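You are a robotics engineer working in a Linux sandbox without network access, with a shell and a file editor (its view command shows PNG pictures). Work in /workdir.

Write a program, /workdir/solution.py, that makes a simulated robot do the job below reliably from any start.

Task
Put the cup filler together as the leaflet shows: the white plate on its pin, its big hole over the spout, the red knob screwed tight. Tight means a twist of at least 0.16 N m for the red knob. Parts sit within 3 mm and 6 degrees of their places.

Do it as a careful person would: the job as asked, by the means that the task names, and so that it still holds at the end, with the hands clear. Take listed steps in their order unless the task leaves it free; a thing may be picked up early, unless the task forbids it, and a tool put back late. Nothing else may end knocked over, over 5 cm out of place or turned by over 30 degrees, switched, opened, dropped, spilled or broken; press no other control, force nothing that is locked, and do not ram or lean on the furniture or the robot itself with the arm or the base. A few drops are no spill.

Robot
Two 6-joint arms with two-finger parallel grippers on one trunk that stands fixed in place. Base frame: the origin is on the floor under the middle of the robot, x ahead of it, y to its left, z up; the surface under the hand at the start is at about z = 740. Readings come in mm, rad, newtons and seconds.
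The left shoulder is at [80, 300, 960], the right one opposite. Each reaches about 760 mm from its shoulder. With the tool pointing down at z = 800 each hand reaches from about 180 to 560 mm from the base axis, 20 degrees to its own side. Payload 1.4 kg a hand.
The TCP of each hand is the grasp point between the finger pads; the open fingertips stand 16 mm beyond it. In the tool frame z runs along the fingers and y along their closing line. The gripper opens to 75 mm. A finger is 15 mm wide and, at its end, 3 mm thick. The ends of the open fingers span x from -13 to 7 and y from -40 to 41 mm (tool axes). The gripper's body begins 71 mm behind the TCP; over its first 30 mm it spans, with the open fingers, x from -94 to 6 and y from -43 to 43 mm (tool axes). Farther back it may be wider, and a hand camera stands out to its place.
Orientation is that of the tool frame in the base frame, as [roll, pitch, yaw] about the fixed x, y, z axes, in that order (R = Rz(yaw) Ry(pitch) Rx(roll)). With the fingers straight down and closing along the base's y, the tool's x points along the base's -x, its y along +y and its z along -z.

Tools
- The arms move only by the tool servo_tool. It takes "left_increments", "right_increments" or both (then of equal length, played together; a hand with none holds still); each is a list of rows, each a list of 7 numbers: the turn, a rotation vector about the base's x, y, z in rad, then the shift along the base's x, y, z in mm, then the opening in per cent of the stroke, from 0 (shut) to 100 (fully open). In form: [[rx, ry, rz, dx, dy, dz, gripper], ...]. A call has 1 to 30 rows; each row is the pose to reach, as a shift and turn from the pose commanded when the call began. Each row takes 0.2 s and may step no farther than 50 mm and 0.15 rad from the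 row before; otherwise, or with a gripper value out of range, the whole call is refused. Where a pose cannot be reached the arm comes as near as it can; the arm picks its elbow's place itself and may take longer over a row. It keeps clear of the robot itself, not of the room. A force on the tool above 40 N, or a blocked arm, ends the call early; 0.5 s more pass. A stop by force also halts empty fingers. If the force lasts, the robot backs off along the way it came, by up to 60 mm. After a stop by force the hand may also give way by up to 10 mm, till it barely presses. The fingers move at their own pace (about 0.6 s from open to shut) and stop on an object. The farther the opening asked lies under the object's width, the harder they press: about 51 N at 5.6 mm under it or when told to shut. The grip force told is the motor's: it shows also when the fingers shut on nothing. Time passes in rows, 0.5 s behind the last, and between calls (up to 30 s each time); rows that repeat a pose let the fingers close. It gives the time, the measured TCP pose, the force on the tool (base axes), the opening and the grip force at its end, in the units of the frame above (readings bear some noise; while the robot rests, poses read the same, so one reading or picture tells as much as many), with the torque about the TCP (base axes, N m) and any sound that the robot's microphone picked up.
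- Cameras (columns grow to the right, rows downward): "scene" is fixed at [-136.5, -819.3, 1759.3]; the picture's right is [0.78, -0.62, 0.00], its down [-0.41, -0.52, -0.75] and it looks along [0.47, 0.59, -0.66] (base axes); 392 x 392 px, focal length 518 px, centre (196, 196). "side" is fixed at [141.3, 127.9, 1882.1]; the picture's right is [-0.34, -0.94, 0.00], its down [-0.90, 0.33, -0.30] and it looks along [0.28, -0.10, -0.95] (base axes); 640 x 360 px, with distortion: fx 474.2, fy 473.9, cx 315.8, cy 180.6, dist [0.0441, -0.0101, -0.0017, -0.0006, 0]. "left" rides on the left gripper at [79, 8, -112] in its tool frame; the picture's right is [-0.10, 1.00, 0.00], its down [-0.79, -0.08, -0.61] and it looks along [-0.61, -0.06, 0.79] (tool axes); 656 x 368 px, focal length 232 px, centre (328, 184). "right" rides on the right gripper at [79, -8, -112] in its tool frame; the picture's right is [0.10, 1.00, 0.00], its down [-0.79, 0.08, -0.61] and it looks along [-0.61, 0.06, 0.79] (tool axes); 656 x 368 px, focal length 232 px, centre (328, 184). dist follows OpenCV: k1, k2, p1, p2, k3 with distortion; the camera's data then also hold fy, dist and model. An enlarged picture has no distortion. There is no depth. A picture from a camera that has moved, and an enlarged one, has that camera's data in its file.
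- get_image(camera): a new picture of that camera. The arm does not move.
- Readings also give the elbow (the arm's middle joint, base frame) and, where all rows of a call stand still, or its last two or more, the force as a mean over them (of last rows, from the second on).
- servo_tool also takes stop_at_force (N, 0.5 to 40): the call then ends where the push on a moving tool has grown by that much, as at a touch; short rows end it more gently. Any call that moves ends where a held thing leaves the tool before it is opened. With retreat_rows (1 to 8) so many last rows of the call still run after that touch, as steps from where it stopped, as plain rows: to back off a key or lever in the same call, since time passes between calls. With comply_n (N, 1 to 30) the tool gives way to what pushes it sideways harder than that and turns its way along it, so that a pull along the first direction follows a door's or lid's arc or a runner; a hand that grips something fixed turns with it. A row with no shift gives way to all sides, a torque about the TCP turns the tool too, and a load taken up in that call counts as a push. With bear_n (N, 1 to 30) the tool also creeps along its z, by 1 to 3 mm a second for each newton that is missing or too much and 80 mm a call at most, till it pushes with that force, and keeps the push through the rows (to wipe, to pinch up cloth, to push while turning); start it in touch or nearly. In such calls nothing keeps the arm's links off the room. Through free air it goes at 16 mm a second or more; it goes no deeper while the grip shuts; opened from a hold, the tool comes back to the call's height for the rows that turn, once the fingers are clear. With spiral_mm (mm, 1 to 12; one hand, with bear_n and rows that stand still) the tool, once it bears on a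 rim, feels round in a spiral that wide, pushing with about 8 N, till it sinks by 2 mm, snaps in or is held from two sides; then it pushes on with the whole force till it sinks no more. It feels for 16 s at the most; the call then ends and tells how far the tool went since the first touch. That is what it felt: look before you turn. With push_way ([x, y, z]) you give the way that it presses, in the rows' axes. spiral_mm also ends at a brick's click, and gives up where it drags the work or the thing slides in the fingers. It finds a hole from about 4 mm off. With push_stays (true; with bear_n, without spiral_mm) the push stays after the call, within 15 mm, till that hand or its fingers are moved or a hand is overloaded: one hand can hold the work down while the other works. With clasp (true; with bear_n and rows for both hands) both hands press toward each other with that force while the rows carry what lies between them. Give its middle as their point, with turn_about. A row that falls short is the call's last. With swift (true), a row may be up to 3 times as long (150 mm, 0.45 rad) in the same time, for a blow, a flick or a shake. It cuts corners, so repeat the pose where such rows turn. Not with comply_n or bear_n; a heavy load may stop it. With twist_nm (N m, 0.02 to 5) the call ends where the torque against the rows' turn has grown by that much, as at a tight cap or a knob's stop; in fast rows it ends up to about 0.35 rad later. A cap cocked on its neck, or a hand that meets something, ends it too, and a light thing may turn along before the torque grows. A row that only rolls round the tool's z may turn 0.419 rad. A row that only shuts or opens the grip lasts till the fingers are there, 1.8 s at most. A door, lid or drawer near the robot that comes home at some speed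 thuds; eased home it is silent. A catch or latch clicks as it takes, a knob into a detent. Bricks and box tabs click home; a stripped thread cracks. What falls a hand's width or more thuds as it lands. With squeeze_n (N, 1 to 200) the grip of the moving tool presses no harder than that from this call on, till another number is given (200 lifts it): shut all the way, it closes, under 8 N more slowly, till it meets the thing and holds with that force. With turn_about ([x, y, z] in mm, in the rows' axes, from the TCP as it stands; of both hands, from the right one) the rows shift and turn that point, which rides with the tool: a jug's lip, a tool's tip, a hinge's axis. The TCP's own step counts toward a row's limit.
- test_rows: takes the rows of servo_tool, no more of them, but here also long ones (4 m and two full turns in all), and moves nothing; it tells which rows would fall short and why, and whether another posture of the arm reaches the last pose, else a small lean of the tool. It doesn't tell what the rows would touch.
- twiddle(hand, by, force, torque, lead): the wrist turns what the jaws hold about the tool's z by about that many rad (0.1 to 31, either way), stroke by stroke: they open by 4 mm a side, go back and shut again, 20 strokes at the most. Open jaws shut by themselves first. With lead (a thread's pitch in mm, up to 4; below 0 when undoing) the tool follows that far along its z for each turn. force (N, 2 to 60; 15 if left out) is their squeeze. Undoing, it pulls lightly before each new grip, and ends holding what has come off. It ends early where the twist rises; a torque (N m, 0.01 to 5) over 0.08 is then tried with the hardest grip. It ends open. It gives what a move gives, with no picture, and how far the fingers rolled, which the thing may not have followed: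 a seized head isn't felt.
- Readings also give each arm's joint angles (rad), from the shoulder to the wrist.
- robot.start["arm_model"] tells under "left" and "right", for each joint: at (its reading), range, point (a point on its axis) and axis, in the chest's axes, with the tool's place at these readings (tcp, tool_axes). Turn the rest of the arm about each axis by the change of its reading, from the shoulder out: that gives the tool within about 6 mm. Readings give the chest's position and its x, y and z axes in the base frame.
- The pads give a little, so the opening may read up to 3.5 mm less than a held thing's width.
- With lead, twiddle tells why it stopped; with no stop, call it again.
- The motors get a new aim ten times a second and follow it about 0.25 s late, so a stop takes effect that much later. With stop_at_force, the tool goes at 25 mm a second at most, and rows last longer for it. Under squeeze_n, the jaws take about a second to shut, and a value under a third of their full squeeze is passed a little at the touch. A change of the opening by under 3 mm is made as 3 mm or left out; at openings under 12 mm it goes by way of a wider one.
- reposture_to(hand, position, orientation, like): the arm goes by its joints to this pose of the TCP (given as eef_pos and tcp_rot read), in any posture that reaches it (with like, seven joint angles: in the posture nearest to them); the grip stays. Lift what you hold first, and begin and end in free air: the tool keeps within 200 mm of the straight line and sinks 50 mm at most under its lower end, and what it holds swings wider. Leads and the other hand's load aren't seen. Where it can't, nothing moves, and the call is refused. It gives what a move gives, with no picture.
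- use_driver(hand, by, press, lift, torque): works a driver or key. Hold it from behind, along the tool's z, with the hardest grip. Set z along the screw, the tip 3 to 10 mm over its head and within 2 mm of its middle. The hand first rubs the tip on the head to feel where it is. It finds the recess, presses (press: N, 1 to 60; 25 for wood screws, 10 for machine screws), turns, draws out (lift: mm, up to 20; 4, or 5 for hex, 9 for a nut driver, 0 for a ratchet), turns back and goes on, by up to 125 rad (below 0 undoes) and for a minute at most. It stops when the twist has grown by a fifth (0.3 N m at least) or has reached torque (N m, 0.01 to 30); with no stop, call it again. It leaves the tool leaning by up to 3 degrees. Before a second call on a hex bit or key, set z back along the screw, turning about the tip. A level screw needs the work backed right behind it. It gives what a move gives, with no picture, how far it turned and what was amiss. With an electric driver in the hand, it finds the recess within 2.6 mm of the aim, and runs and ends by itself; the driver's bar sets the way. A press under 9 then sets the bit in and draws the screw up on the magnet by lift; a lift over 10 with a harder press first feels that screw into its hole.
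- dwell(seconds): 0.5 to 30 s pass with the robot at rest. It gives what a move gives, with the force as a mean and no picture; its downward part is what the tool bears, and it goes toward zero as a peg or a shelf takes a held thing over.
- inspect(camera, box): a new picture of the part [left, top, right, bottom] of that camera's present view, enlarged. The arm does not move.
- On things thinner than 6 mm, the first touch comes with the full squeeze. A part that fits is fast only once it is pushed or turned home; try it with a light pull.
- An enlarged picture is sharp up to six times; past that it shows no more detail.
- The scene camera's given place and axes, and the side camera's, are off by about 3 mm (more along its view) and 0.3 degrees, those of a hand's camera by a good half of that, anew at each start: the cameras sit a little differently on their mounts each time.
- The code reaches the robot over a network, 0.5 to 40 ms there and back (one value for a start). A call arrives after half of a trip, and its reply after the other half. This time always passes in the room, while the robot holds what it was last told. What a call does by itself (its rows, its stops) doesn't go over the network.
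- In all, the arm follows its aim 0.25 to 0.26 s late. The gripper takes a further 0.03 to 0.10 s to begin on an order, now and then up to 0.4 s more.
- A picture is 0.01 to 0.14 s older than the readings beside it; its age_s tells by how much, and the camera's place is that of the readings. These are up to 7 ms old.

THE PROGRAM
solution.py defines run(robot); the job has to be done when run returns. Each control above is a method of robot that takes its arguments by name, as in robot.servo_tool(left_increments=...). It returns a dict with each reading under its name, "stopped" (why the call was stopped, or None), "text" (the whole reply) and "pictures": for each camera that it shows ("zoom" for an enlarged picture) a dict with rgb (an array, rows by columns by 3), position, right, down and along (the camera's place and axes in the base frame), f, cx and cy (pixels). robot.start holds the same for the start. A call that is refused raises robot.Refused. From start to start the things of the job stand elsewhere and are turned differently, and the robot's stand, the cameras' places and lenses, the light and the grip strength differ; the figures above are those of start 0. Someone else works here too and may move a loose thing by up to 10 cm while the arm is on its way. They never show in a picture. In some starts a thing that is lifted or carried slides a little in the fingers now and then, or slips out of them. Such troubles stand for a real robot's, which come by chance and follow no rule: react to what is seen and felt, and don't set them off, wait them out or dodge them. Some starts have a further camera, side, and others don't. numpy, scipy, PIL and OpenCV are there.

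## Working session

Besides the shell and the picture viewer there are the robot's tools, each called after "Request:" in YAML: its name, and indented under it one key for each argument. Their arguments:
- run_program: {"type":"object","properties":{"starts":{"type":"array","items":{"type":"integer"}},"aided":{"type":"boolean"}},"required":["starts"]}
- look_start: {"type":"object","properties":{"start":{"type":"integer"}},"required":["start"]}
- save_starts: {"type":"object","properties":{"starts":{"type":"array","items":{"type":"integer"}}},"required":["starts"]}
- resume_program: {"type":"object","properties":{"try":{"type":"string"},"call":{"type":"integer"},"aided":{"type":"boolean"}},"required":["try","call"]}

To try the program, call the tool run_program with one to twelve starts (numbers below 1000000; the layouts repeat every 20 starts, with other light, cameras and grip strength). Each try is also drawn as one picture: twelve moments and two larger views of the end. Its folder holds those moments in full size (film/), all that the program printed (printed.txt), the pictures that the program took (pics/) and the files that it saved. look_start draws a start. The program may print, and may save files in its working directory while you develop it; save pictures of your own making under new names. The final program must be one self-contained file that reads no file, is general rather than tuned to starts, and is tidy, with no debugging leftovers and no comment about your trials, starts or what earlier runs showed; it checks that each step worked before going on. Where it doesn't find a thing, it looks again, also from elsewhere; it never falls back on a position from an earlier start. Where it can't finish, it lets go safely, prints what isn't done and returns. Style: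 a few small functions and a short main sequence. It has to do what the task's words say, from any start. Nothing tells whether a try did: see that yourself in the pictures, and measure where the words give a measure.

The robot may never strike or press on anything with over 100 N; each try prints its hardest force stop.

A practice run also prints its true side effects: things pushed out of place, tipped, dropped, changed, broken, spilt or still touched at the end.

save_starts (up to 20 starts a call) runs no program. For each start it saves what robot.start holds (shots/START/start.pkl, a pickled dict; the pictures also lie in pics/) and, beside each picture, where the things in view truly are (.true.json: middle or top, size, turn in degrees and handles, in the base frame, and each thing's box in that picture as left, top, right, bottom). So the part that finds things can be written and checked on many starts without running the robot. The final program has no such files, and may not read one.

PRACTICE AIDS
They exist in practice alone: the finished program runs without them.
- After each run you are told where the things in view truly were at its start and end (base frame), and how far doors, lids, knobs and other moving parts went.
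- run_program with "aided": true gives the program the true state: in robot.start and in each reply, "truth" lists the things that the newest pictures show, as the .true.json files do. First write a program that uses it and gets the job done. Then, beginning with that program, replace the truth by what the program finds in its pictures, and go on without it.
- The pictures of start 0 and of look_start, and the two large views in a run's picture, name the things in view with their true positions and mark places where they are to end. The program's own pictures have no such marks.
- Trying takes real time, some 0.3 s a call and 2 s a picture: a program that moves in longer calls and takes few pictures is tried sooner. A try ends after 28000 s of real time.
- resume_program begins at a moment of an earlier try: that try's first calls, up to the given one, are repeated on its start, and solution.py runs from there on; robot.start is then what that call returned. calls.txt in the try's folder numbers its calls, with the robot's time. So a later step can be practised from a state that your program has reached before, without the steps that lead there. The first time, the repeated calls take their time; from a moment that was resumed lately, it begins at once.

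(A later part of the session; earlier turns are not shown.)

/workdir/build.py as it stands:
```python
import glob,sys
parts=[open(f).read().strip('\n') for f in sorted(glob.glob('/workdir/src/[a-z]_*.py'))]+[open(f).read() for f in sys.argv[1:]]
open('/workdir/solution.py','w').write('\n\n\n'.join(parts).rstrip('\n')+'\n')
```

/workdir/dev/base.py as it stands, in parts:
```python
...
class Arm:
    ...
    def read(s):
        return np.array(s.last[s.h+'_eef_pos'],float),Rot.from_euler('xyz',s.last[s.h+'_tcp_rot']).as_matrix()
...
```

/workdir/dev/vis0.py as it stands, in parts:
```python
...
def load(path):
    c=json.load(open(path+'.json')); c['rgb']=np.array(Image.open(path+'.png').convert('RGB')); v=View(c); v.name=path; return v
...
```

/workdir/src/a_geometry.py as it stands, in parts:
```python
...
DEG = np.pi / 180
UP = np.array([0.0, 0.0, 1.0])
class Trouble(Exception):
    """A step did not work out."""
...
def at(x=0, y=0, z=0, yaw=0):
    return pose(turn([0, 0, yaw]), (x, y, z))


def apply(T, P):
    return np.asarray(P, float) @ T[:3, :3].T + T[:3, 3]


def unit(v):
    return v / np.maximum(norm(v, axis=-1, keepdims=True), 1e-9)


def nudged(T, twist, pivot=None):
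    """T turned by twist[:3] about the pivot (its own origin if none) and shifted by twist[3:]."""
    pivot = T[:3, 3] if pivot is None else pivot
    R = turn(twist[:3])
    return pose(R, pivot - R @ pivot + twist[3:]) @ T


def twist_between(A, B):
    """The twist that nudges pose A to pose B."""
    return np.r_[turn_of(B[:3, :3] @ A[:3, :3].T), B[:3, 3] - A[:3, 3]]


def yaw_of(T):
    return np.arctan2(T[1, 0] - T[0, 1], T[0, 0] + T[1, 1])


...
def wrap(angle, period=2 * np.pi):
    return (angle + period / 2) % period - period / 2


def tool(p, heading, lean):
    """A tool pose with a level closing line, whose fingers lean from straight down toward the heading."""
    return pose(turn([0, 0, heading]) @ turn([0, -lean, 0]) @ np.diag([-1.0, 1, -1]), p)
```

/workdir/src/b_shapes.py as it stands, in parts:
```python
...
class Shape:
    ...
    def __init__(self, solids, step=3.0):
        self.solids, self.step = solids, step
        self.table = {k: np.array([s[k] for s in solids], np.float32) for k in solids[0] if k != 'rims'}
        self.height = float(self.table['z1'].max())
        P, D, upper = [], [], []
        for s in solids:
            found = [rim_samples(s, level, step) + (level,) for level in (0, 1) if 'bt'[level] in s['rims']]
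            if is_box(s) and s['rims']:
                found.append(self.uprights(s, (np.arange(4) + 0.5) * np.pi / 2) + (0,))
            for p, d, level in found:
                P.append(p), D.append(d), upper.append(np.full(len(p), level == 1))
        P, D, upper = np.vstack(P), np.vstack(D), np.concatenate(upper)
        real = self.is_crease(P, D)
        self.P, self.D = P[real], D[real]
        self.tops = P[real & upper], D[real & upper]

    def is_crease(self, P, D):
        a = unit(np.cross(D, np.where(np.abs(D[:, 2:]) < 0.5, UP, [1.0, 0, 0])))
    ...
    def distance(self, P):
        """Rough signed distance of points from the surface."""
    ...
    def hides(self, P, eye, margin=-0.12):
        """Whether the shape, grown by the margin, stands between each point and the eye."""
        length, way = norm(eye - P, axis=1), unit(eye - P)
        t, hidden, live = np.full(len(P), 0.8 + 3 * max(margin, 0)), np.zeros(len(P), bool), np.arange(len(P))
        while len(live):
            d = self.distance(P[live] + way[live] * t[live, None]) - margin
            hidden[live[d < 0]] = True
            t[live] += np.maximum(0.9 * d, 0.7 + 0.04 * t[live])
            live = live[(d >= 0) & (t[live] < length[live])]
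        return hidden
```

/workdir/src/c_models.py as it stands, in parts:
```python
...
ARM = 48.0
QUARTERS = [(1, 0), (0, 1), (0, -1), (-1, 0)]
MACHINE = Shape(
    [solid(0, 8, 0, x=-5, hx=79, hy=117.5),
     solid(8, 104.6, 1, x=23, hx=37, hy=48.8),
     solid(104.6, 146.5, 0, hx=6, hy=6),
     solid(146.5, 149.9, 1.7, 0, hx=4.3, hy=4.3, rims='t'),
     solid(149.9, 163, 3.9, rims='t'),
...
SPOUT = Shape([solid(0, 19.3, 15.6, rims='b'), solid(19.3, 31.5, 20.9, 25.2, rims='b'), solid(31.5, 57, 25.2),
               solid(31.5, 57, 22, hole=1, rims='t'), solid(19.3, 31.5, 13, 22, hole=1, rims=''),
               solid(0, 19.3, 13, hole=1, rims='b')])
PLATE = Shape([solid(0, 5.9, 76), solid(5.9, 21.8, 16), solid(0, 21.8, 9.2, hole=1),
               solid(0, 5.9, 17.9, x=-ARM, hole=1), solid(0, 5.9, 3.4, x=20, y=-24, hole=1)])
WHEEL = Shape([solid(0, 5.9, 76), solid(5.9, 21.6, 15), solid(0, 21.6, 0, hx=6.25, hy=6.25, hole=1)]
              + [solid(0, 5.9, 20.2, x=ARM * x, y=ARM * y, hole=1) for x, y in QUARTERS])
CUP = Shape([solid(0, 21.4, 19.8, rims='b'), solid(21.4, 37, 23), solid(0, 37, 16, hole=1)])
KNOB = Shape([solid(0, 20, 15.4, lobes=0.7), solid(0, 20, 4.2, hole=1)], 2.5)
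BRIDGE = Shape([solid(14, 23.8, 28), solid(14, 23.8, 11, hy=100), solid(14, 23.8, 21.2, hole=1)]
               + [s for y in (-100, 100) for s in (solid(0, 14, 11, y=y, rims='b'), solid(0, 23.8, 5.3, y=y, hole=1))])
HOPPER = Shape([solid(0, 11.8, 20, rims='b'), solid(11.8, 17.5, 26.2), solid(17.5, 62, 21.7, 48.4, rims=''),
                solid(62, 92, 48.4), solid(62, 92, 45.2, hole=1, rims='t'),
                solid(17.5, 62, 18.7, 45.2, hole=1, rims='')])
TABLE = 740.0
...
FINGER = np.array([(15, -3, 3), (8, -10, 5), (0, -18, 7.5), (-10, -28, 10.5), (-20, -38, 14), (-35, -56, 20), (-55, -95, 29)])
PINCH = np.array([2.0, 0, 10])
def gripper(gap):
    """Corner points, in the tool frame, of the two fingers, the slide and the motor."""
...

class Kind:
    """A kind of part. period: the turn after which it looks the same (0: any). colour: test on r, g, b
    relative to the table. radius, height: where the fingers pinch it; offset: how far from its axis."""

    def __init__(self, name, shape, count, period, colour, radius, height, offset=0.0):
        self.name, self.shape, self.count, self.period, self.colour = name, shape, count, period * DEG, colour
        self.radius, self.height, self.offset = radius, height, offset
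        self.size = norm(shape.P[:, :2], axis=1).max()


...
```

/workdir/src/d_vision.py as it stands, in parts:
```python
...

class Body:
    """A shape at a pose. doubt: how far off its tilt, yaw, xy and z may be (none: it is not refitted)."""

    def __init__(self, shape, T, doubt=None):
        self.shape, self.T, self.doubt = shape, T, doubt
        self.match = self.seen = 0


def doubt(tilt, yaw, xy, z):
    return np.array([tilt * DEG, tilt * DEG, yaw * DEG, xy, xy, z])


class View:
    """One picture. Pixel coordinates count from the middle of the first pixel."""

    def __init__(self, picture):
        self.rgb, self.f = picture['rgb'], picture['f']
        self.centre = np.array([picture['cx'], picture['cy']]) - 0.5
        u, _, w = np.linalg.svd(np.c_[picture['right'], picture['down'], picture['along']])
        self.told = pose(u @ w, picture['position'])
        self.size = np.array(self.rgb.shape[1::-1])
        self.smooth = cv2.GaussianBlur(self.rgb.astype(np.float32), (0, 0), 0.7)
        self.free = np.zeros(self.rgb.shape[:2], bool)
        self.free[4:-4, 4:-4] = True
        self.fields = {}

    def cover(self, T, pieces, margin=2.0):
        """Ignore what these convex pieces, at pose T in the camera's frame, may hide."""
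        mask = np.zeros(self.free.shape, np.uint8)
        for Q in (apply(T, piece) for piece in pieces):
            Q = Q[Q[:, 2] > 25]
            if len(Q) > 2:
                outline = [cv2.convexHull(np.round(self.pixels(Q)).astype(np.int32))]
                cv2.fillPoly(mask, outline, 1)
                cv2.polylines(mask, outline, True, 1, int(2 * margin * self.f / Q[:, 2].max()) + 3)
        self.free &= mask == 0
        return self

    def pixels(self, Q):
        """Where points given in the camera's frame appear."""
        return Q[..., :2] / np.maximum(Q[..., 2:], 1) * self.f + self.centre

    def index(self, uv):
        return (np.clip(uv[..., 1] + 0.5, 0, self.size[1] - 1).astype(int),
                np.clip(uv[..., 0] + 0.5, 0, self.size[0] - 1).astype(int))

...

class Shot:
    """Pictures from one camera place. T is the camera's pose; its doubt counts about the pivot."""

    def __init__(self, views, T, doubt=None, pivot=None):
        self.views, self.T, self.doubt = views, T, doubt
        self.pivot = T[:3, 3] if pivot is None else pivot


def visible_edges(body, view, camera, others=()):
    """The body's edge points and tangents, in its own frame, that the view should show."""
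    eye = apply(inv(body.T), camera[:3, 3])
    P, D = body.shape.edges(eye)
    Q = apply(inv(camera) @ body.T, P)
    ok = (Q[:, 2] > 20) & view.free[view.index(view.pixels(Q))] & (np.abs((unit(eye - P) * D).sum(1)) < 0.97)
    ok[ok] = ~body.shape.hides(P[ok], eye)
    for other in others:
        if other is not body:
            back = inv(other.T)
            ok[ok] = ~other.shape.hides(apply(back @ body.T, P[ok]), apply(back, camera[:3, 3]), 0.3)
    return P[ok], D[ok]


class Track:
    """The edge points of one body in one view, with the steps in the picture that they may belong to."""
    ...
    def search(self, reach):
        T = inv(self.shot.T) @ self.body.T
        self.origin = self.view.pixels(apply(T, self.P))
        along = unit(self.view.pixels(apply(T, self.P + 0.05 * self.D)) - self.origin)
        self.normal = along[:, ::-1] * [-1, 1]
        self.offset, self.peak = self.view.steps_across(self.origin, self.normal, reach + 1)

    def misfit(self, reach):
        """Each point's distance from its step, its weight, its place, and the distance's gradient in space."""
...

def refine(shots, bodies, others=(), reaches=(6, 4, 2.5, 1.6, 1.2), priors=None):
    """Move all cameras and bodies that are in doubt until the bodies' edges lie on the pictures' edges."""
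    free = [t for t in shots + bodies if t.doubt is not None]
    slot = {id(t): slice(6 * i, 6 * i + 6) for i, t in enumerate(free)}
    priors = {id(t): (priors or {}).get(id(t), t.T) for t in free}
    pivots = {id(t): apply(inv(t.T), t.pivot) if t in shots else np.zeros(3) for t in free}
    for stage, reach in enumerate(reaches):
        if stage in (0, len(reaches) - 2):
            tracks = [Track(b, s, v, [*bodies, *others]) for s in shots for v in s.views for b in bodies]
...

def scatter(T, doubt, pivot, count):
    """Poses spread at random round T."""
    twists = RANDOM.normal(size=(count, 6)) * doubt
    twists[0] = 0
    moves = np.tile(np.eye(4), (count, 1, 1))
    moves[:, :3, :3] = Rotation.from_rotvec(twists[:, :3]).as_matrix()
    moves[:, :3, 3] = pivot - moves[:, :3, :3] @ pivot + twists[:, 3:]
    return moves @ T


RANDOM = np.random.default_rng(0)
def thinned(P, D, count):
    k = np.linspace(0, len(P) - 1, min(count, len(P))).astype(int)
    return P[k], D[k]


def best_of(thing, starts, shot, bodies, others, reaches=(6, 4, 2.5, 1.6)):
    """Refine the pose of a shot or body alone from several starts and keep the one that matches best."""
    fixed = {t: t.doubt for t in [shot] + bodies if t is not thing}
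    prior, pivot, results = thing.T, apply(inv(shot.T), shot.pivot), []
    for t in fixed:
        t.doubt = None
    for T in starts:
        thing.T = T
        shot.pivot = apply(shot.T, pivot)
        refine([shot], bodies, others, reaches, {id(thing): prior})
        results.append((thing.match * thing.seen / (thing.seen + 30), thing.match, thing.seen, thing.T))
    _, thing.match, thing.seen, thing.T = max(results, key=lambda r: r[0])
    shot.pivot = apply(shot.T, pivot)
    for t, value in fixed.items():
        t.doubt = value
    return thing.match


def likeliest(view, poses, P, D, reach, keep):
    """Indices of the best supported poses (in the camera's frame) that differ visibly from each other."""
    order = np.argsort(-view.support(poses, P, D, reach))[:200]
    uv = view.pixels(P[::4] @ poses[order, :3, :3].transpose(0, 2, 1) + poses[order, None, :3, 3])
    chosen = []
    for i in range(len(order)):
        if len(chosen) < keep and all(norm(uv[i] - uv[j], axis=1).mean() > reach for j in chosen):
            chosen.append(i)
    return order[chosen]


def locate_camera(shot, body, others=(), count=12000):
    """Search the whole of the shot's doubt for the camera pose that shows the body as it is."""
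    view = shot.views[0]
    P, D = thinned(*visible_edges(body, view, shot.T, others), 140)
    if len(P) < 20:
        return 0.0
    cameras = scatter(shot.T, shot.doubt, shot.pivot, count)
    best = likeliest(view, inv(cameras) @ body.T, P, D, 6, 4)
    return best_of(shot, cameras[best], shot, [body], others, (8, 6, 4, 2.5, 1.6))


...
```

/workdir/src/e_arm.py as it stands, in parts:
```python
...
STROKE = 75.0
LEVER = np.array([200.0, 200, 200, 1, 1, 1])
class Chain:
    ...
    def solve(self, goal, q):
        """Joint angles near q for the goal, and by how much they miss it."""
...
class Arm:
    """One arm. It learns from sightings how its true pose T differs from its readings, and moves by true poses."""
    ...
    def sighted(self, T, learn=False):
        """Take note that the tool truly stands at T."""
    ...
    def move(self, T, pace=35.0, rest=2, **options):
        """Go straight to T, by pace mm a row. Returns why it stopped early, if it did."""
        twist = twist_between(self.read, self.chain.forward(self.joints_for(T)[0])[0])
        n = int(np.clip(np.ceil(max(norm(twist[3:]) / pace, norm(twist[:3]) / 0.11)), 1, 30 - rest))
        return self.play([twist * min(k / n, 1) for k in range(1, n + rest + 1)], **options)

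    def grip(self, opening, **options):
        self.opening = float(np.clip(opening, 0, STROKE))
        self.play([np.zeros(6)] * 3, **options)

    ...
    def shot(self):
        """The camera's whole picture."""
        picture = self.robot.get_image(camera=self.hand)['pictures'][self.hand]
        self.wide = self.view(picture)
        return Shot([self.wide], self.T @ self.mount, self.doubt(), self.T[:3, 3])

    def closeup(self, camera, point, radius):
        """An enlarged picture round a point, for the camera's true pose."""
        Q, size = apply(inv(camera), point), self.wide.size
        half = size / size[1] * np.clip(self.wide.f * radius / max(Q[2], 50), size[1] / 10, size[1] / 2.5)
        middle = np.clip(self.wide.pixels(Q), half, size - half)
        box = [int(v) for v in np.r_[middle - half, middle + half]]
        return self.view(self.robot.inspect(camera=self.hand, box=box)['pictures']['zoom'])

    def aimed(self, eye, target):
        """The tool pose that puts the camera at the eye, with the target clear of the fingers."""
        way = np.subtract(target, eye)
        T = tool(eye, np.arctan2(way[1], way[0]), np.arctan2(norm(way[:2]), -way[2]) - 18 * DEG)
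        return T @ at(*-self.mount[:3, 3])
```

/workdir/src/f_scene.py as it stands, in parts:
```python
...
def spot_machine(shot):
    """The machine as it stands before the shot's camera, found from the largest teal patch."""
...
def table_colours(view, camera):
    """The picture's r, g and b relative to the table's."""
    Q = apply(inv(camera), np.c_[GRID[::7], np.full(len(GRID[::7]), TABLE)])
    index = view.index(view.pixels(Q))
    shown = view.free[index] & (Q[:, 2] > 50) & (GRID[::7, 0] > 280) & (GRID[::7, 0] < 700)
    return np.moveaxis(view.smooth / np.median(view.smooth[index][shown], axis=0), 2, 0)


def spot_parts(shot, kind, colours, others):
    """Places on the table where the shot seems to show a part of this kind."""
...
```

```bash
cd /workdir; python3 - <<'E'
import re
def sub(f,a,b):
    s=open(f).read(); assert a in s,(f,a); open(f,'w').write(s.replace(a,b))
f='src/b_shapes.py'
sub(f,"""        self.tops = P[real & upper], D[real & upper]
""","""        self.tops = P[real & upper], D[real & upper]
        self.bounds = np.array([P.min(0) - 1.5, P.max(0) + 1.5])
""")
s=open(f).read(); a=s.index("        length, way = norm(eye - P")
open(f,'w').write(s[:a]+'''        way = unit(eye - P) + 1e-9
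        walls = (self.bounds[:, None] - P) / way
        t = np.maximum(walls.min(0).max(1), 0.8 + 3 * max(margin, 0))
        end = np.minimum(walls.max(0).min(1), norm(eye - P, axis=1))
        hidden, live = np.zeros(len(P), bool), np.nonzero(t < end)[0]
        while len(live):
            d = self.distance(P[live] + way[live] * t[live, None]) - margin
            hidden[live[d < 0]] = True
            t[live] += np.maximum(0.9 * d, np.minimum(0.7 + 0.04 * t[live], 2.5))
            live = live[(d >= 0) & (t[live] < end[live])]
        return hidden
''')
f='src/d_vision.py'
s=open(f).read()
a=s.index("class Body:"); b=s.index("def doubt(")
s=s[:a]+'''def doubt(tilt, yaw, xy, z):
    return np.array([tilt * DEG, tilt * DEG, yaw * DEG, xy, xy, z])


class Posed:
    """Something whose pose T is fitted. doubt: how far its pivot may be from where the anchor pose has it.
    After a fit, seen counts the edge points that were looked for and match is the share that was found."""

    def __init__(self, T, doubt=None, pivot=(0, 0, 0)):
        self.T, self.doubt, self.lever = T, doubt, at(*pivot)
        self.anchor = self.carrier = None
        self.match = self.seen = 0

    @property
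    def pivot(self):
        return (self.T @ self.lever)[:3, 3]


class Body(Posed):
    def __init__(self, shape, T, doubt=None):
        super().__init__(T, doubt, (0, 0, shape.height / 2))
        self.shape = shape


class Shot(Posed):
    """Pictures from one place of a camera."""

    def __init__(self, views, T, doubt=None, pivot=(0, 0, 0)):
        super().__init__(T, doubt, pivot)
        self.views = views


'''+s[s.index("class View:"):]
a=s.index('class Shot:\n'); b=s.index("def visible_edges")
s=s[:a]+s[b:]
a=s.index("def refine("); b=s.index("def scatter(")
s=s[:a]+'''def refine(shots, bodies, others=(), reaches=(6, 4, 2.5, 1.6), held=()):
    """Move the cameras and bodies that are in doubt, and not held still, until the bodies' edges lie on the
    pictures' edges. A body with a carrier also moves along with that camera."""
    free = [t for t in shots + bodies if t.doubt is not None and t not in held]
    slot = {t: slice(6 * i, 6 * i + 6) for i, t in enumerate(free)}
    anchors = {t: t.T if t.anchor is None else t.anchor for t in free}
    for stage, reach in enumerate(reaches):
        if stage in (0, 3):
            tracks = [Track(b, s, v, [*bodies, *others]) for s in shots for v in s.views for b in bodies]
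            tracks = [t for t in tracks if len(t.P)]
        for track in tracks:
            track.search(reach)
        for _ in range(3 if free else 0):
            H, g = np.zeros((6 * len(free),) * 2), np.zeros(6 * len(free))
            for t, k in slot.items():
                H[k, k] += np.diag(t.doubt ** -2.0)
                g[k] += twist_between(t.T @ t.lever, anchors[t] @ t.lever) / t.doubt ** 2
            for track in tracks:
                gap, weight, X, slope = track.misfit(reach)
                J, weight = np.zeros((len(gap), len(g))), weight / (0.6 * reach) ** 2
                for t, sign in ((track.body, 1), (track.body.carrier, 1), (track.shot, -1)):
                    if t in slot:
                        J[:, slot[t]] += sign * np.c_[np.cross(X - t.pivot, slope), slope]
                H += J.T @ (J * weight[:, None])
                g += J.T @ (weight * gap)
            step = np.linalg.solve(H, g)
            moves = {t: nudged(np.eye(4), step[k], t.pivot) for t, k in slot.items()}
            for t in free:
                carried = moves.get(t.carrier, np.eye(4))
                t.T, anchors[t] = carried @ moves[t] @ t.T, carried @ anchors[t]
    weights = [track.misfit(1.6)[1] for track in tracks]
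    for t in shots + bodies:
        own = [w for w, track in zip(weights, tracks) if t in (track.body, track.shot)]
        t.seen = sum(map(len, own))
        t.match = sum(w.sum() for w in own) / max(t.seen, 1)


'''+s[b:]
a=s.index("def best_of("); b=s.index("def likeliest(")
s=s[:a]+'''def best_of(thing, starts, shot, bodies, others, reaches=(8, 6, 4, 2.5, 1.6)):
    """Refine the pose of a shot or body alone from several starts and keep the one that matches best."""
    anchor, results = thing.anchor, []
    thing.anchor = thing.T if anchor is None else anchor
    for T in starts:
        thing.T = T
        refine([shot], bodies, others, reaches, held=[t for t in [shot] + bodies if t is not thing])
        results.append((thing.match, thing.seen, thing.T))
    thing.match, thing.seen, thing.T = max(results, key=lambda r: r[0] * r[1] / (r[1] + 30))
    thing.anchor = anchor
    return thing.match


'''+s[b:]
a=s.index("def locate_camera(")
s=s[:a]+'''def locate_camera(shot, bodies, others=(), count=12000):
    """Search the whole of the shot's doubt for the camera pose that shows the bodies as they are."""
    view = shot.views[0]
    edges = [(b.T, *visible_edges(b, view, shot.T, [*bodies, *others])) for b in bodies]
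    P, D = thinned(np.vstack([apply(T, P) for T, P, _ in edges]), np.vstack([D @ T[:3, :3].T for T, _, D in edges]), 150)
    shot.match = 0.0
    if len(P) >= 60:
        cameras = scatter(shot.T, shot.doubt, shot.pivot, count)
        best_of(shot, cameras[likeliest(view, inv(cameras), P, D, 6, 3)], shot, bodies, others)
    return shot.match


def locate_body(shot, body, others=(), count=6000, along=np.zeros(3)):
    """Search the whole of the body's doubt, and some way along a line, for the pose in which the shot shows it."""
    view = shot.views[0]
    P, D = thinned(*visible_edges(body, view, shot.T, others), 140)
    body.match = 0.0
    if len(P) >= 20:
        poses = scatter(body.T, body.doubt, body.pivot, count)
        poses[:, :3, 3] += RANDOM.normal(size=(count, 1)) * along
        best_of(body, poses[likeliest(view, inv(shot.T) @ poses, P, D, 6, 4)], shot, [body], others)
    return body.match
'''
open(f,'w').write(s)
sub('src/e_arm.py',"self.doubt(), self.T[:3, 3])","self.doubt(), inv(self.mount)[:3, 3])")
f='src/c_models.py'
s=open(f).read(); a=s.index("class Kind:")
s=s[:a]+'''def gripper_skin(gap):
    """Points spread over the gripper and its camera, in the tool frame."""
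    z = np.r_[15:-20:-3.5, -20:-56:-7]
    front, thick = (np.interp(-z, -FINGER[:, 0], FINGER[:, k]) for k in (1, 2))
    skin = [np.c_[7.5 + (front - 7.5) * t, side * (gap / 2 + out * thick * min(1, 2.3 - 2 * t)), z]
            for t in np.linspace(0, 1, 6) for out in (0, 1) for side in (1, -1)]
    skin += [np.mgrid[-94:7:11, -45:46:10, -85:-56:28].reshape(3, -1).T, gripper(gap)[3],
             np.mgrid[70:101:15, -20:21:10, -135:-104:15].reshape(3, -1).T, np.mgrid[0:70:10, 0:1, -118:-117].reshape(3, -1).T]
    return np.vstack(skin)


class Kind:
    """A kind of part. period: the turn after which it looks the same (0: any). colour: a test on r, g, b
    relative to the table's. The fingers pinch it over this width, this high up and this far off its axis.
    gates: heights over its seat at which it meets a guide, each with the sideways error that the guide takes."""

    def __init__(self, name, shape, count, period, colour, pinch, gates):
        self.name, self.shape, self.count, self.period, self.colour = name, shape, count, period * DEG, colour
        (self.width, self.height, self.offset), self.gates = pinch, gates
        self.size = norm(shape.P[:, :2], axis=1).max()


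def grey(r, g, b):
    return (b > 1.06 * r) & (b < 1.7 * r) & (g > 0.35)


KINDS = SPOUT_KIND, PLATE_KIND, WHEEL_KIND, CUP_KIND, KNOB_KIND, BRIDGE_KIND, HOPPER_KIND = (
    Kind('spout', SPOUT, 1, 0, lambda r, g, b: (r > 1.2 * g) & (g > 1.35 * b), (50.4, 44, 0), [(19.3, 0.7)]),
    Kind('plate', PLATE, 1, 360, grey, (32, 16, 0), [(58.4, 2.5), (45.3, 1.2), (7, 0.9)]),
    Kind('wheel', WHEEL, 1, 90, grey, (30, 16, 0), [(36.6, 1.2), (23.5, 0.7)]),
    Kind('cup', CUP, 4, 0, lambda r, g, b: (b > 2 * r) & (b > 1.4 * g), (46, 30, 0), [(21.4, 0.4)]),
    Kind('knob', KNOB, 1, 45, lambda r, g, b: (r > 1.6 * g) & (g < 1.35 * b), (30, 10.5, 0), [(15, 0.5)]),
    Kind('bridge', BRIDGE, 1, 180, lambda r, g, b: (r < 0.62) & (b < 0.8) & (b < 1.8 * r), (56, 20, 0), [(26, 0.8)]),
    Kind('hopper', HOPPER, 1, 0, grey, (3.2, 85, 46.8), [(11.8, 0.7)]))
'''
open(f,'w').write(s)
E
cat > src/g_cell.py <<'E'
# ---------------------------------------------------------------- the work cell

# Camera places and aims for the left hand; the right hand's are mirrored.
LOOKOUTS = [((170, 250, 1080), (500, 80, 780)), ((300, 130, 1020), (560, 170, 760)), ((330, 420, 1050), (560, 220, 760)),
            ((210, 330, 1080), (380, 270, 740))]
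FURTHER_LOOKOUTS = [((190, 150, 1080), (340, 20, 740)), ((380, 300, 1090), (640, 330, 740)),
                    ((200, 380, 1080), (370, 440, 740)), ((340, 120, 1090), (600, 60, 740))]
SEATED = doubt(0.3, 2, 0.6, 0.6)
IN_HAND = doubt(2, 2, 2, 2)


def lifted(T, height):
    return at(z=height) @ T


def evidence(part):
    return (part.match - 0.4) * part.seen


class Cell:
    """The two arms and what they know of the things on the table."""

    def __init__(self, robot):
        self.arms = [Arm(robot, 'left'), Arm(robot, 'right')]
        self.machine, self.mounted, self.loose = None, [], []

    def other(self, arm):
        return self.arms[arm is self.arms[0]]

    def built(self):
        return [self.machine, *self.mounted] if self.machine else []

    def things(self, but=None):
        return [thing for thing in self.built() + self.loose if thing is not but]

    # Moving about

    def clearances(self, T, gap, things, load=None):
        """How far the hand at T, with its load, stays from the table and from each thing."""
        P = gripper_skin(gap)
        slack = 0.06 * norm(P - PINCH, axis=1)
        if load:
            P = np.r_[P, apply(load.held, load.shape.P[::2])]
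            slack = np.r_[slack, np.zeros(len(P) - len(slack))]
        P = apply(T, P)
        near = [thing for thing in things if norm(thing.T[:2, 3] - T[:2, 3]) < 340]
        return np.array([(P[:, 2] - TABLE - 1.5 * slack).min() + 5]
                        + [(thing.shape.distance(apply(inv(thing.T), P)) - slack).min() for thing in near])

    def travel(self, arm, goal, load=None):
        """Take the hand to the goal: up, across above everything, and down."""
        things, start = self.things(load), arm.T
        for level in max(start[2, 3], goal[2, 3]) + np.arange(0, 240, 20):
            a, b = lifted(start, level - start[2, 3]), lifted(goal, level - goal[2, 3])
            way = twist_between(a, b)
            steps = np.linspace(0, 1, int(norm(way * LEVER) / 25) + 2)
            if all(self.clearances(nudged(a, way * t), arm.gap, things, load).min() > 18 for t in steps):
                break
        for T in ([a] if level - start[2, 3] > 5 else []) + ([b] if level - goal[2, 3] > 5 else []) + [goal]:
            arm.move(T, pace=25 if load else 40, rest=3 if T is goal else 1)
            if load and not holds(arm, load):
                raise Trouble(f'the {load.kind.name} slipped out of the fingers')

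    def park(self, arm):
        self.go_look(arm, LOOKOUTS[-1])

    def go_look(self, arm, lookout):
        self.travel(arm, arm.aimed(*(np.multiply(p, (1, arm.side, 1)) for p in lookout)))

    # Looking

    def locate(self, arm):
        """A shot whose camera is placed by the machine, or None; it also teaches the arm its errors."""
        shot = arm.shot()
        if not arm.sightings:
            seen = spot_machine(shot)
            if seen is None:
                return None
            self.machine = self.machine or Body(MACHINE, at(*seen.T[:2, 3], TABLE, yaw_of(seen.T)))
            shot.T = self.machine.T @ inv(seen.T) @ shot.T
        elif locate_camera(shot, self.built(), self.loose) < 0.4:
            return None
        refine([shot], self.built(), self.loose, (2.5, 1.6), held=self.built())
        arm.sighted(shot.T @ inv(arm.mount), learn=shot.seen > 250)
        return shot

    def wanted(self, kind):
        return kind.count - sum(part.kind is kind for part in self.mounted)

    def sort_out(self, candidates):
        """Keep the best supported of the candidates that can stand side by side."""
        self.loose = []
        for part in sorted(candidates, key=evidence, reverse=True):
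            inside = (thing.shape.distance(apply(inv(thing.T) @ part.T, part.shape.P)).min() < -2
                      or norm(thing.T[:3, 3] - part.T[:3, 3]) < 28 for thing in self.things())
            if sum(p.kind is part.kind for p in self.loose) < self.wanted(part.kind) and not any(inside):
                self.loose.append(part)

    def spot(self, shot):
        """The loose parts that the shot shows clearly and nearly whole."""
        view = shot.views[0]
        colours = table_colours(view, shot.T)
        found = [part for kind in KINDS if self.wanted(kind) for part in spot_parts(shot, kind, colours, self.built())]
        return [part for part in found if part.match > 0.5 and part.seen > 50
                and view.free[view.index(view.pixels(apply(inv(shot.T) @ part.T, part.shape.P)))].mean() > 0.75]

    def survey(self):
        """Look over the table from several places until all loose parts are found."""
        candidates = []
        for count, lookout in enumerate(LOOKOUTS + FURTHER_LOOKOUTS, 1):
            for arm in self.arms:
                self.go_look(arm, lookout)
                shot = self.locate(arm)
                candidates += self.spot(shot) if shot else []
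                self.park(arm)
            self.sort_out(candidates)
            if count >= len(LOOKOUTS) and len(self.loose) == sum(map(self.wanted, KINDS)):
                break
        if not all(arm.sightings for arm in self.arms):
            raise Trouble('the machine was not found')

    def relook(self, arm, part):
        """Fit a loose part afresh from the hand that is about to take it. Returns whether it is still there."""
        shot, before, things = arm.shot(), part.T, self.things(part)
        part.doubt = ON_TABLE
        if locate_body(shot, part, things) < 0.35:
            part.doubt = ON_TABLE + doubt(1, 0, 0, 4)
            part.T = before
            locate_body(shot, part, things, 20000)
            level = at(*part.T[:2, 3], TABLE, yaw_of(part.T))
            shot.T, part.T, part.doubt = level @ inv(part.T) @ shot.T, level, ON_TABLE
        refine([shot], [part], things, (4, 2.5, 1.6))
        shot.views.append(arm.closeup(shot.T, part.pivot, 0.6 * part.kind.size + 25))
        refine([shot], [part], things, (4, 2.5, 1.6))
        if part.match < 0.42:
            part.T = before
            return False
        arm.sighted(shot.T @ inv(arm.mount))
        return True

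    def watch(self, arm, part):
        """Fit the held part and the machine to fresh pictures from both hands."""
        helper = self.other(arm)
        own, across = shots = [arm.shot(), helper.shot()]
        part.T, part.doubt, built = arm.T @ part.held, IN_HAND, self.built()
        across.views[0].cover(inv(across.T) @ arm.T, gripper(arm.gap), 4)
        if not locate_body(own, part, built, 3000) > 0.35:
            part.T = arm.T @ part.held
        locate_camera(across, built, [part, *self.loose], 3000)
        part.carrier = own
        refine(shots, built + [part], self.loose, (9, 6, 4, 2.5), held=self.mounted)
        for hand, shot in ((arm, own), (helper, across)):
            shot.views.append(hand.closeup(shot.T, apply(part.T, (0, 0, 5)), 0.5 * part.kind.size + 35))
        across.views[1].cover(inv(across.T) @ own.T @ inv(arm.mount), gripper(arm.gap))
        refine(shots, built + [part], self.loose, (4, 2.5, 1.6, 1.2))
        part.carrier = None
        for hand, shot in ((arm, own), (helper, across)):
            hand.sighted(shot.T @ inv(hand.mount))
        part.held = inv(arm.T) @ part.T
        return shots
E
cat > src/h_job.py <<'E'
# ---------------------------------------------------------------- taking and placing

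HEADINGS = np.arange(-105, 106, 7.5) * DEG
LEANS = np.arange(25, 76, 5) * DEG


def holds(arm, part):
    return abs(arm.gap - part.kind.width + 1) < 5.5 and arm.gap > 0.6


def grasp(kind, T, heading, lean, side=0):
    """The tool pose that pinches a part standing at T."""
    pinch = apply(at(*T[:3, 3], heading), (0, side * kind.offset, kind.height))
    return tool(pinch, heading, lean) @ at(*-PINCH)


def strain(cell, arm, T, gap, things, rise):
    """A cost of working at T, and of rising from there, that grows as joints and obstacles come near their limits."""
    room = min(arm.room(T), arm.room(lifted(T, rise)))
    if room < 0.02:
        return np.inf
    free = np.min([cell.clearances(lifted(T, h), gap, things) for h in (0, 25)], axis=0)
    return np.inf if free.min() < 0 else (np.maximum(10 - free, 0) ** 2).sum() + (25 * max(0.35 - room, 0)) ** 2


def plan(cell, part, seat):
    """The easiest way to take the part to its seat: cost, arm, grasp in the part's frame, and the seat turned to suit."""
    kind, best = part.kind, (np.inf,)
    turned = wrap(yaw_of(seat) - yaw_of(part.T), kind.period) if kind.period else 0.0
    for arm in cell.arms:
        if arm.side * part.T[1, 3] < -130:
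            continue
        for lean, side in ((lean, side) for lean in LEANS for side in ((1, -1) if kind.offset else (0,))):
            cost = (lean / DEG - 25) * 1.5
            if cost > best[0]:
                break
            takes = [grasp(kind, part.T, heading, lean, side) for heading in HEADINGS]
            taking = np.array([strain(cell, arm, T, kind.width + 19, cell.things(part), 70)
                               if cell.clearances(T, kind.width + 10, [part])[1] > 0.5 else np.inf for T in takes])
            if np.isinf(taking.min()):
                continue
            laps = np.arange(-4, 5) * kind.period if kind.period else np.zeros(1)
            headings = np.arange(-14, 15) * 7.5 * DEG + wrap(turned, 7.5 * DEG)
            placing = np.array([strain(cell, arm, lifted(grasp(kind, seat, heading, lean, side), 4), kind.width + 8,
                                       cell.built(), kind.gates[0][0] + 25) for heading in headings])
            turns = headings - HEADINGS[:, None]
            fits = np.abs(wrap(turns - turned, kind.period)) < 0.01 if kind.period else True
            total = np.where(fits, cost + taking[:, None] + placing + np.abs(turns), np.inf)
            i, j = np.unravel_index(total.argmin(), total.shape)
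            if total[i, j] < best[0]:
                best = total[i, j], arm, inv(part.T) @ takes[i], at(*seat[:3, 3], yaw_of(part.T) + turns[i, j])
    return best


def take(cell, arm, part, grip):
    """Pinch the part and lift it. grip is the tool's pose in the part's frame."""
    kind, planned = part.kind, part.T
    over = kind.shape.height - kind.height + 7
    arm.opening = min(kind.width + 19, STROKE)
    cell.travel(arm, lifted(part.T @ grip, over + 35))
    for height in (over + 8, 0, 0, 0):
        if not cell.relook(arm, part) or norm((part.T - planned)[:3, 3]) > 25:
            raise Trouble(f'the {kind.name} is no longer where it was')
        goal = lifted(part.T @ grip, height)
        if height == 0 and (np.abs(twist_between(arm.T @ at(*PINCH), goal @ at(*PINCH))) < doubt(1.5, 3, 1.8, 1.2)).all():
            break
        arm.move(goal, pace=10)
    arm.grip(0)
    part.held = inv(arm.T) @ part.T
    if not holds(arm, part):
        raise Trouble(f'the fingers missed the {kind.name}')
    arm.move(lifted(arm.T, 30), pace=12)


def post_helper(cell, arm, goal):
    """Bring the other hand's camera to where it sees the work from the side."""
    helper = cell.other(arm)
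    eye = goal[:3, 3] + (-130, 230 * helper.side, 150)
    cell.travel(helper, helper.aimed(eye, goal[:3, 3]))


def steer(cell, arm, part, goal, tolerance, tries=7):
    """Move the held part, by sight, until it is at the goal. Returns whether it got there."""
    for _ in range(tries):
        cell.watch(arm, part)
        miss = twist_between(part.T, goal())
        if (norm(miss[3:5]) < tolerance and abs(miss[5]) < 2 and norm(miss[:2]) < 0.8 * DEG
                and abs(miss[2]) * part.kind.size < 1.0):
            return True
        arm.move(goal() @ inv(part.held), pace=8)
    return False


def insert(cell, arm, part, seat):
    gates = part.kind.gates
    post_helper(cell, arm, lifted(seat(), gates[0][0]))
    cell.travel(arm, lifted(seat(), gates[0][0] + 15) @ inv(part.held), part)
    cell.watch(arm, part)
    for height, tolerance in gates:
        arm.move(lifted(seat(), height + 4) @ inv(part.held), pace=6)
        steer(cell, arm, part, lambda: lifted(seat(), height + 4), tolerance)
    if part.kind is KNOB_KIND:
        return
    for height in (gates[-1][0] - 5, 1):
        arm.move(lifted(seat(), height) @ inv(part.held), pace=3)
        cell.watch(arm, part)


def let_go(cell, arm, part):
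    arm.grip(arm.gap + 10)
    arm.move(lifted(arm.T, 45), pace=12)


def seat_of(cell, kind):
    """The parent of the next seat for this kind of part, and the seat's pose on it."""
    find = lambda kind: next(part for part in cell.mounted if part.kind is kind)
    if kind is CUP_KIND:
        wheel, taken = find(WHEEL_KIND), [part.T[:2, 3] for part in cell.mounted if part.kind is kind]
        seats = [at(ARM * x, ARM * y, 5.9 - 21.4) for x, y in QUARTERS]
        seats = [seat for seat in seats if all(norm((wheel.T @ seat)[:2, 3] - xy) > 30 for xy in taken)]
        return wheel, max(seats, key=lambda seat: (wheel.T @ seat)[:2, 3] @ (1, 0.7))
    if kind is HOPPER_KIND:
        return find(BRIDGE_KIND), at(z=23.8 - 11.8)
    return cell.machine, {SPOUT_KIND: at(-ARM, 0, 48), PLATE_KIND: at(z=104.6), WHEEL_KIND: at(z=126.4),
                          KNOB_KIND: at(z=148), BRIDGE_KIND: at(ARM, 0, 139.6)}[kind]


def mount(cell, kind):
    parent, seat = seat_of(cell, kind)
    plans = [(plan(cell, part, parent.T @ seat), part) for part in cell.loose if part.kind is kind]
    (cost, arm, grip, turned), part = min(plans, key=lambda p: p[0][0])
    seat = at(*seat[:3, 3], yaw_of(turned) - yaw_of(parent.T))
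    cell.park(cell.other(arm))
    take(cell, arm, part, grip)
    cell.loose.remove(part)
    insert(cell, arm, part, lambda: parent.T @ seat)
    if kind is KNOB_KIND:
        return arm, part
    let_go(cell, arm, part)
    part.T = part.anchor = parent.T @ seat
    part.doubt = SEATED
    cell.mounted.append(part)
E
cat > dev/hooks.py <<'E'
import pickle,time,traceback
from PIL import Image
np.set_printoptions(precision=1,suppress=True,linewidth=200)
_log=open('log.txt','w'); _n=[0]; _calls=[0]; _shots=[]
def log(*a): print(*a,file=_log,flush=True)
def tw(e): return f'w{np.round(e[:3]/DEG,1)} d{np.round(e[3:],1)}'
def overlay(shot,view,bodies,others=(),text=''):
    im=view.rgb.copy()
    c,_=cv2.findContours((~view.free).astype(np.uint8),cv2.RETR_LIST,cv2.CHAIN_APPROX_SIMPLE)
    cv2.polylines(im,c,True,(255,255,0),1)
    for b in bodies:
        t=Track(b,shot,view,[*bodies,*others])
        if not len(t.P): continue
        t.search(2); g,w,_,_=t.misfit(1.6)
        for p,k in zip(t.origin,w): cv2.circle(im,tuple((p*8).astype(int)),7,(0,255,0) if k>.3 else(255,0,255),-1,cv2.LINE_AA,3)
    im=im[::-1,::-1].copy(); cv2.putText(im,text,(5,14),0,.45,(255,0,0),1,cv2.LINE_AA)
    return im
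def dump(tag,shots,bodies,others=(),arms=()):
    _n[0]+=1; name=f'v{_n[0]:03d}'
    rows=[np.hstack(([overlay(s,v,bodies,others,name+' '+tag) for v in s.views if v.rgb.shape==(368,656,3)]+[np.zeros((368,656,3),np.uint8)]*2)[:2]) for s in shots]
    Image.fromarray(np.vstack(rows)).save(name+'.jpg',quality=88)
    pickle.dump(dict(tag=tag,shots=[(s.T,[(v.file,v.f,v.centre,np.packbits(v.free)) for v in s.views]) for s in shots],bodies=[(getattr(getattr(b,'kind',None),'name','machine'),b.T) for b in bodies],others=[(getattr(getattr(b,'kind',None),'name','machine'),b.T) for b in others]),open(name+'.pkl','wb'))
    return name
def after(owner,name):
    def deco(f):
        old=getattr(owner,name) if owner else globals()[name]
        new=lambda *a,**k:f(old,*a,**k)
        setattr(owner,name,new) if owner else globals().__setitem__(name,new)
    return deco
@after(Arm,'view')
def _(old,s,pic):
    v=old(s,pic); v.file=(s.hand,_calls[0]); return v
@after(Arm,'play')
def _(old,s,tws,**k):
    r0=s.read; r=old(s,tws,**k); e=twist_between(nudged(r0,tws[-1]),s.read)
    log(f'    #{_calls[0]} {s.hand[0]} n{len(tws)} by {tw(tws[-1])} at {s.T[:3,3].round()} lag {e[3:]} F{s.force} M{s.torque} gap {s.gap}',k or '',r or '',[l for l in s.reply['text'].split('\n') if 'ound' in l or 'heard' in l or 'felt' in l] or '')
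    return r
_last={}
@after(None,'refine')
def _(old,shots,bodies,others=(),*a,**k):
    _last.update(shots=shots,bodies=bodies,others=others); return old(shots,bodies,others,*a,**k)
@after(Cell,'relook')
def _(old,c,arm,part):
    T0,P0=arm.T,part.T; r=old(c,arm,part)
    log(f'  relook {dump("relook",**_last)} {r} {part.match:.2f}/{part.seen} part {tw(twist_between(P0,part.T))} arm {tw(twist_between(T0,arm.T))}'); return r
@after(Cell,'watch')
def _(old,c,arm,part,*a,**k):
    T0,H0,O0=arm.T,part.held,c.other(arm).T; t=time.process_time(); r=old(c,arm,part,*a,**k); t=time.process_time()-t
    parent,seat=seat_of(c,part.kind); S=parent.T@seat; e=twist_between(S,part.T); e[:3]=*np.cross(UP,part.T[:3,2])[:2],wrap(yaw_of(part.T)-yaw_of(S),part.kind.period or .001)
    log(f'  watch {dump("watch",**_last)} m{part.match:.2f}/{part.seen} cams',[f'{s.match:.2f}' for s in _last['shots']],f'OFF {tw(e)} | arm {tw(twist_between(T0,arm.T))} slip {tw(twist_between(T0@H0,T0@part.held))} obs {norm(twist_between(O0,c.other(arm).T)[3:]):.1f} {t:.1f}s'); return r
@after(Cell,'survey')
def _(old,c,*a,**k):
    t=time.process_time()
    try: return old(c,*a,**k)
    finally: log('survey',f'{time.process_time()-t:.0f}s',c.machine and c.machine.T[:2,3],[(p.kind.name,*p.T[:2,3].round().tolist(),round(p.match.item(),2)) for p in c.loose])
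@after(None,'plan')
def _(old,c,part,seat):
    t=time.process_time(); r=old(c,part,seat)
    if len(r)>1:
        h=lambda T:round(np.arctan2(-T[0,1],T[1,1])/DEG)
        log('plan',part.kind.name,part.T[:2,3],f'cost {r[0]:.0f}',r[1].hand,'lean',round(np.arccos(-r[2][2,2])/DEG),'head',h(part.T@r[2]),h(r[3]@r[2]),f'{time.process_time()-t:.1f}s')
    else: log('plan',part.kind.name,part.T[:2,3],'none')
    return r
class Counted:
    def __init__(s,r): s.r=r; s.start=r.start; s.Refused=r.Refused
    def __getattr__(s,n):
        def f(**k): _calls[0]+=1; return getattr(s.r,n)(**k)
        return f
E
cat > dev/x2.py <<'E'
def run(robot):
    cell=Cell(Counted(robot))
    try:
        cell.survey()
        for kind in KINDS[:4]+(CUP_KIND,)*3+KINDS[5:]: mount(cell,kind)
        for a in cell.arms: cell.park(a)
    except Exception: log(traceback.format_exc()); print(traceback.format_exc()[-300:])
E
python3 build.py dev/hooks.py dev/x2.py
```

```text
(no output)
```

Request:
run_program:
  starts: [2]

```text
start 2: the program ran to its end; ended at 114 s after 112 calls; force stops 0; side effects: none; picture: runs/007_start2/film.png
truly, at the start (base frame, mm): orange spout middle [396.0, 156.0, 768.0], turned -57.0 degrees; white slide plate middle [589.0, 257.0, 751.0], turned -95.0 degrees; cup wheel middle [589.0, -157.0, 751.0], turned -103.0 degrees; blue dosing cup middle [330.0, -86.0, 758.0], turned -109.0 degrees; blue dosing cup middle [411.0, -220.0, 758.0], turned -99.0 degrees; blue dosing cup middle [330.0, -289.0, 758.0], turned -91.0 degrees; blue dosing cup middle [422.0, -309.0, 758.0], turned -113.0 degrees; black bridge middle [525.0, 465.0, 752.0], turned -14.0 degrees; steel hopper middle [635.0, -348.0, 786.0], turned -58.0 degrees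; red knob middle [408.0, 246.0, 750.0], turned -59.0 degrees; blue clamp frame middle [555.0, -540.0, 758.0], turned -90.0 degrees; thumb nut middle [455.0, -580.0, 746.0], turned -90.0 degrees; frame rest middle [555.0, -540.0, 748.0], turned -90.0 degrees; cup filler leaflet middle [806.0, 101.0, 873.0], turned -90.0 degrees
truly, at the end (base frame, mm): orange spout middle [482.0, 41.0, 814.0], turned -64.0 degrees; white slide plate middle [583.0, 322.0, 751.0], turned -97.0 degrees; cup wheel middle [589.0, -157.0, 751.0], turned -103.0 degrees; blue dosing cup middle [330.0, -86.0, 758.0], turned -109.0 degrees; blue dosing cup middle [411.0, -220.0, 758.0], turned -99.0 degrees; blue dosing cup middle [330.0, -289.0, 758.0], turned -91.0 degrees; blue dosing cup middle [422.0, -309.0, 758.0], turned -113.0 degrees; black bridge middle [525.0, 465.0, 752.0], turned -14.0 degrees; steel hopper middle [635.0, -348.0, 786.0], turned -58.0 degrees; red knob middle [408.0, 246.0, 750.0], turned -59.0 degrees; cup filler leaflet middle [806.0, 101.0, 873.0], turned -90.0 degrees; thumb nut middle [455.0, -580.0, 746.0], turned -90.0 degrees; blue clamp frame middle [555.0, -540.0, 758.0], turned -90.0 degrees; frame rest middle [555.0, -540.0, 748.0], turned -90.0 degrees
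                 ~~~~~^^^^^^^^^^^
  File "solution.py", line 1041, in mount
    take(cell, arm, part, grip)
    ~~~~^^^^^^^^^^^^^^^^^^^^^^^
  File "solution.py", line 970, in take
    raise Trouble(f'the {kind.name} is no longer where it was')
<run_path>.Trouble: the plate is no longer where it was
```

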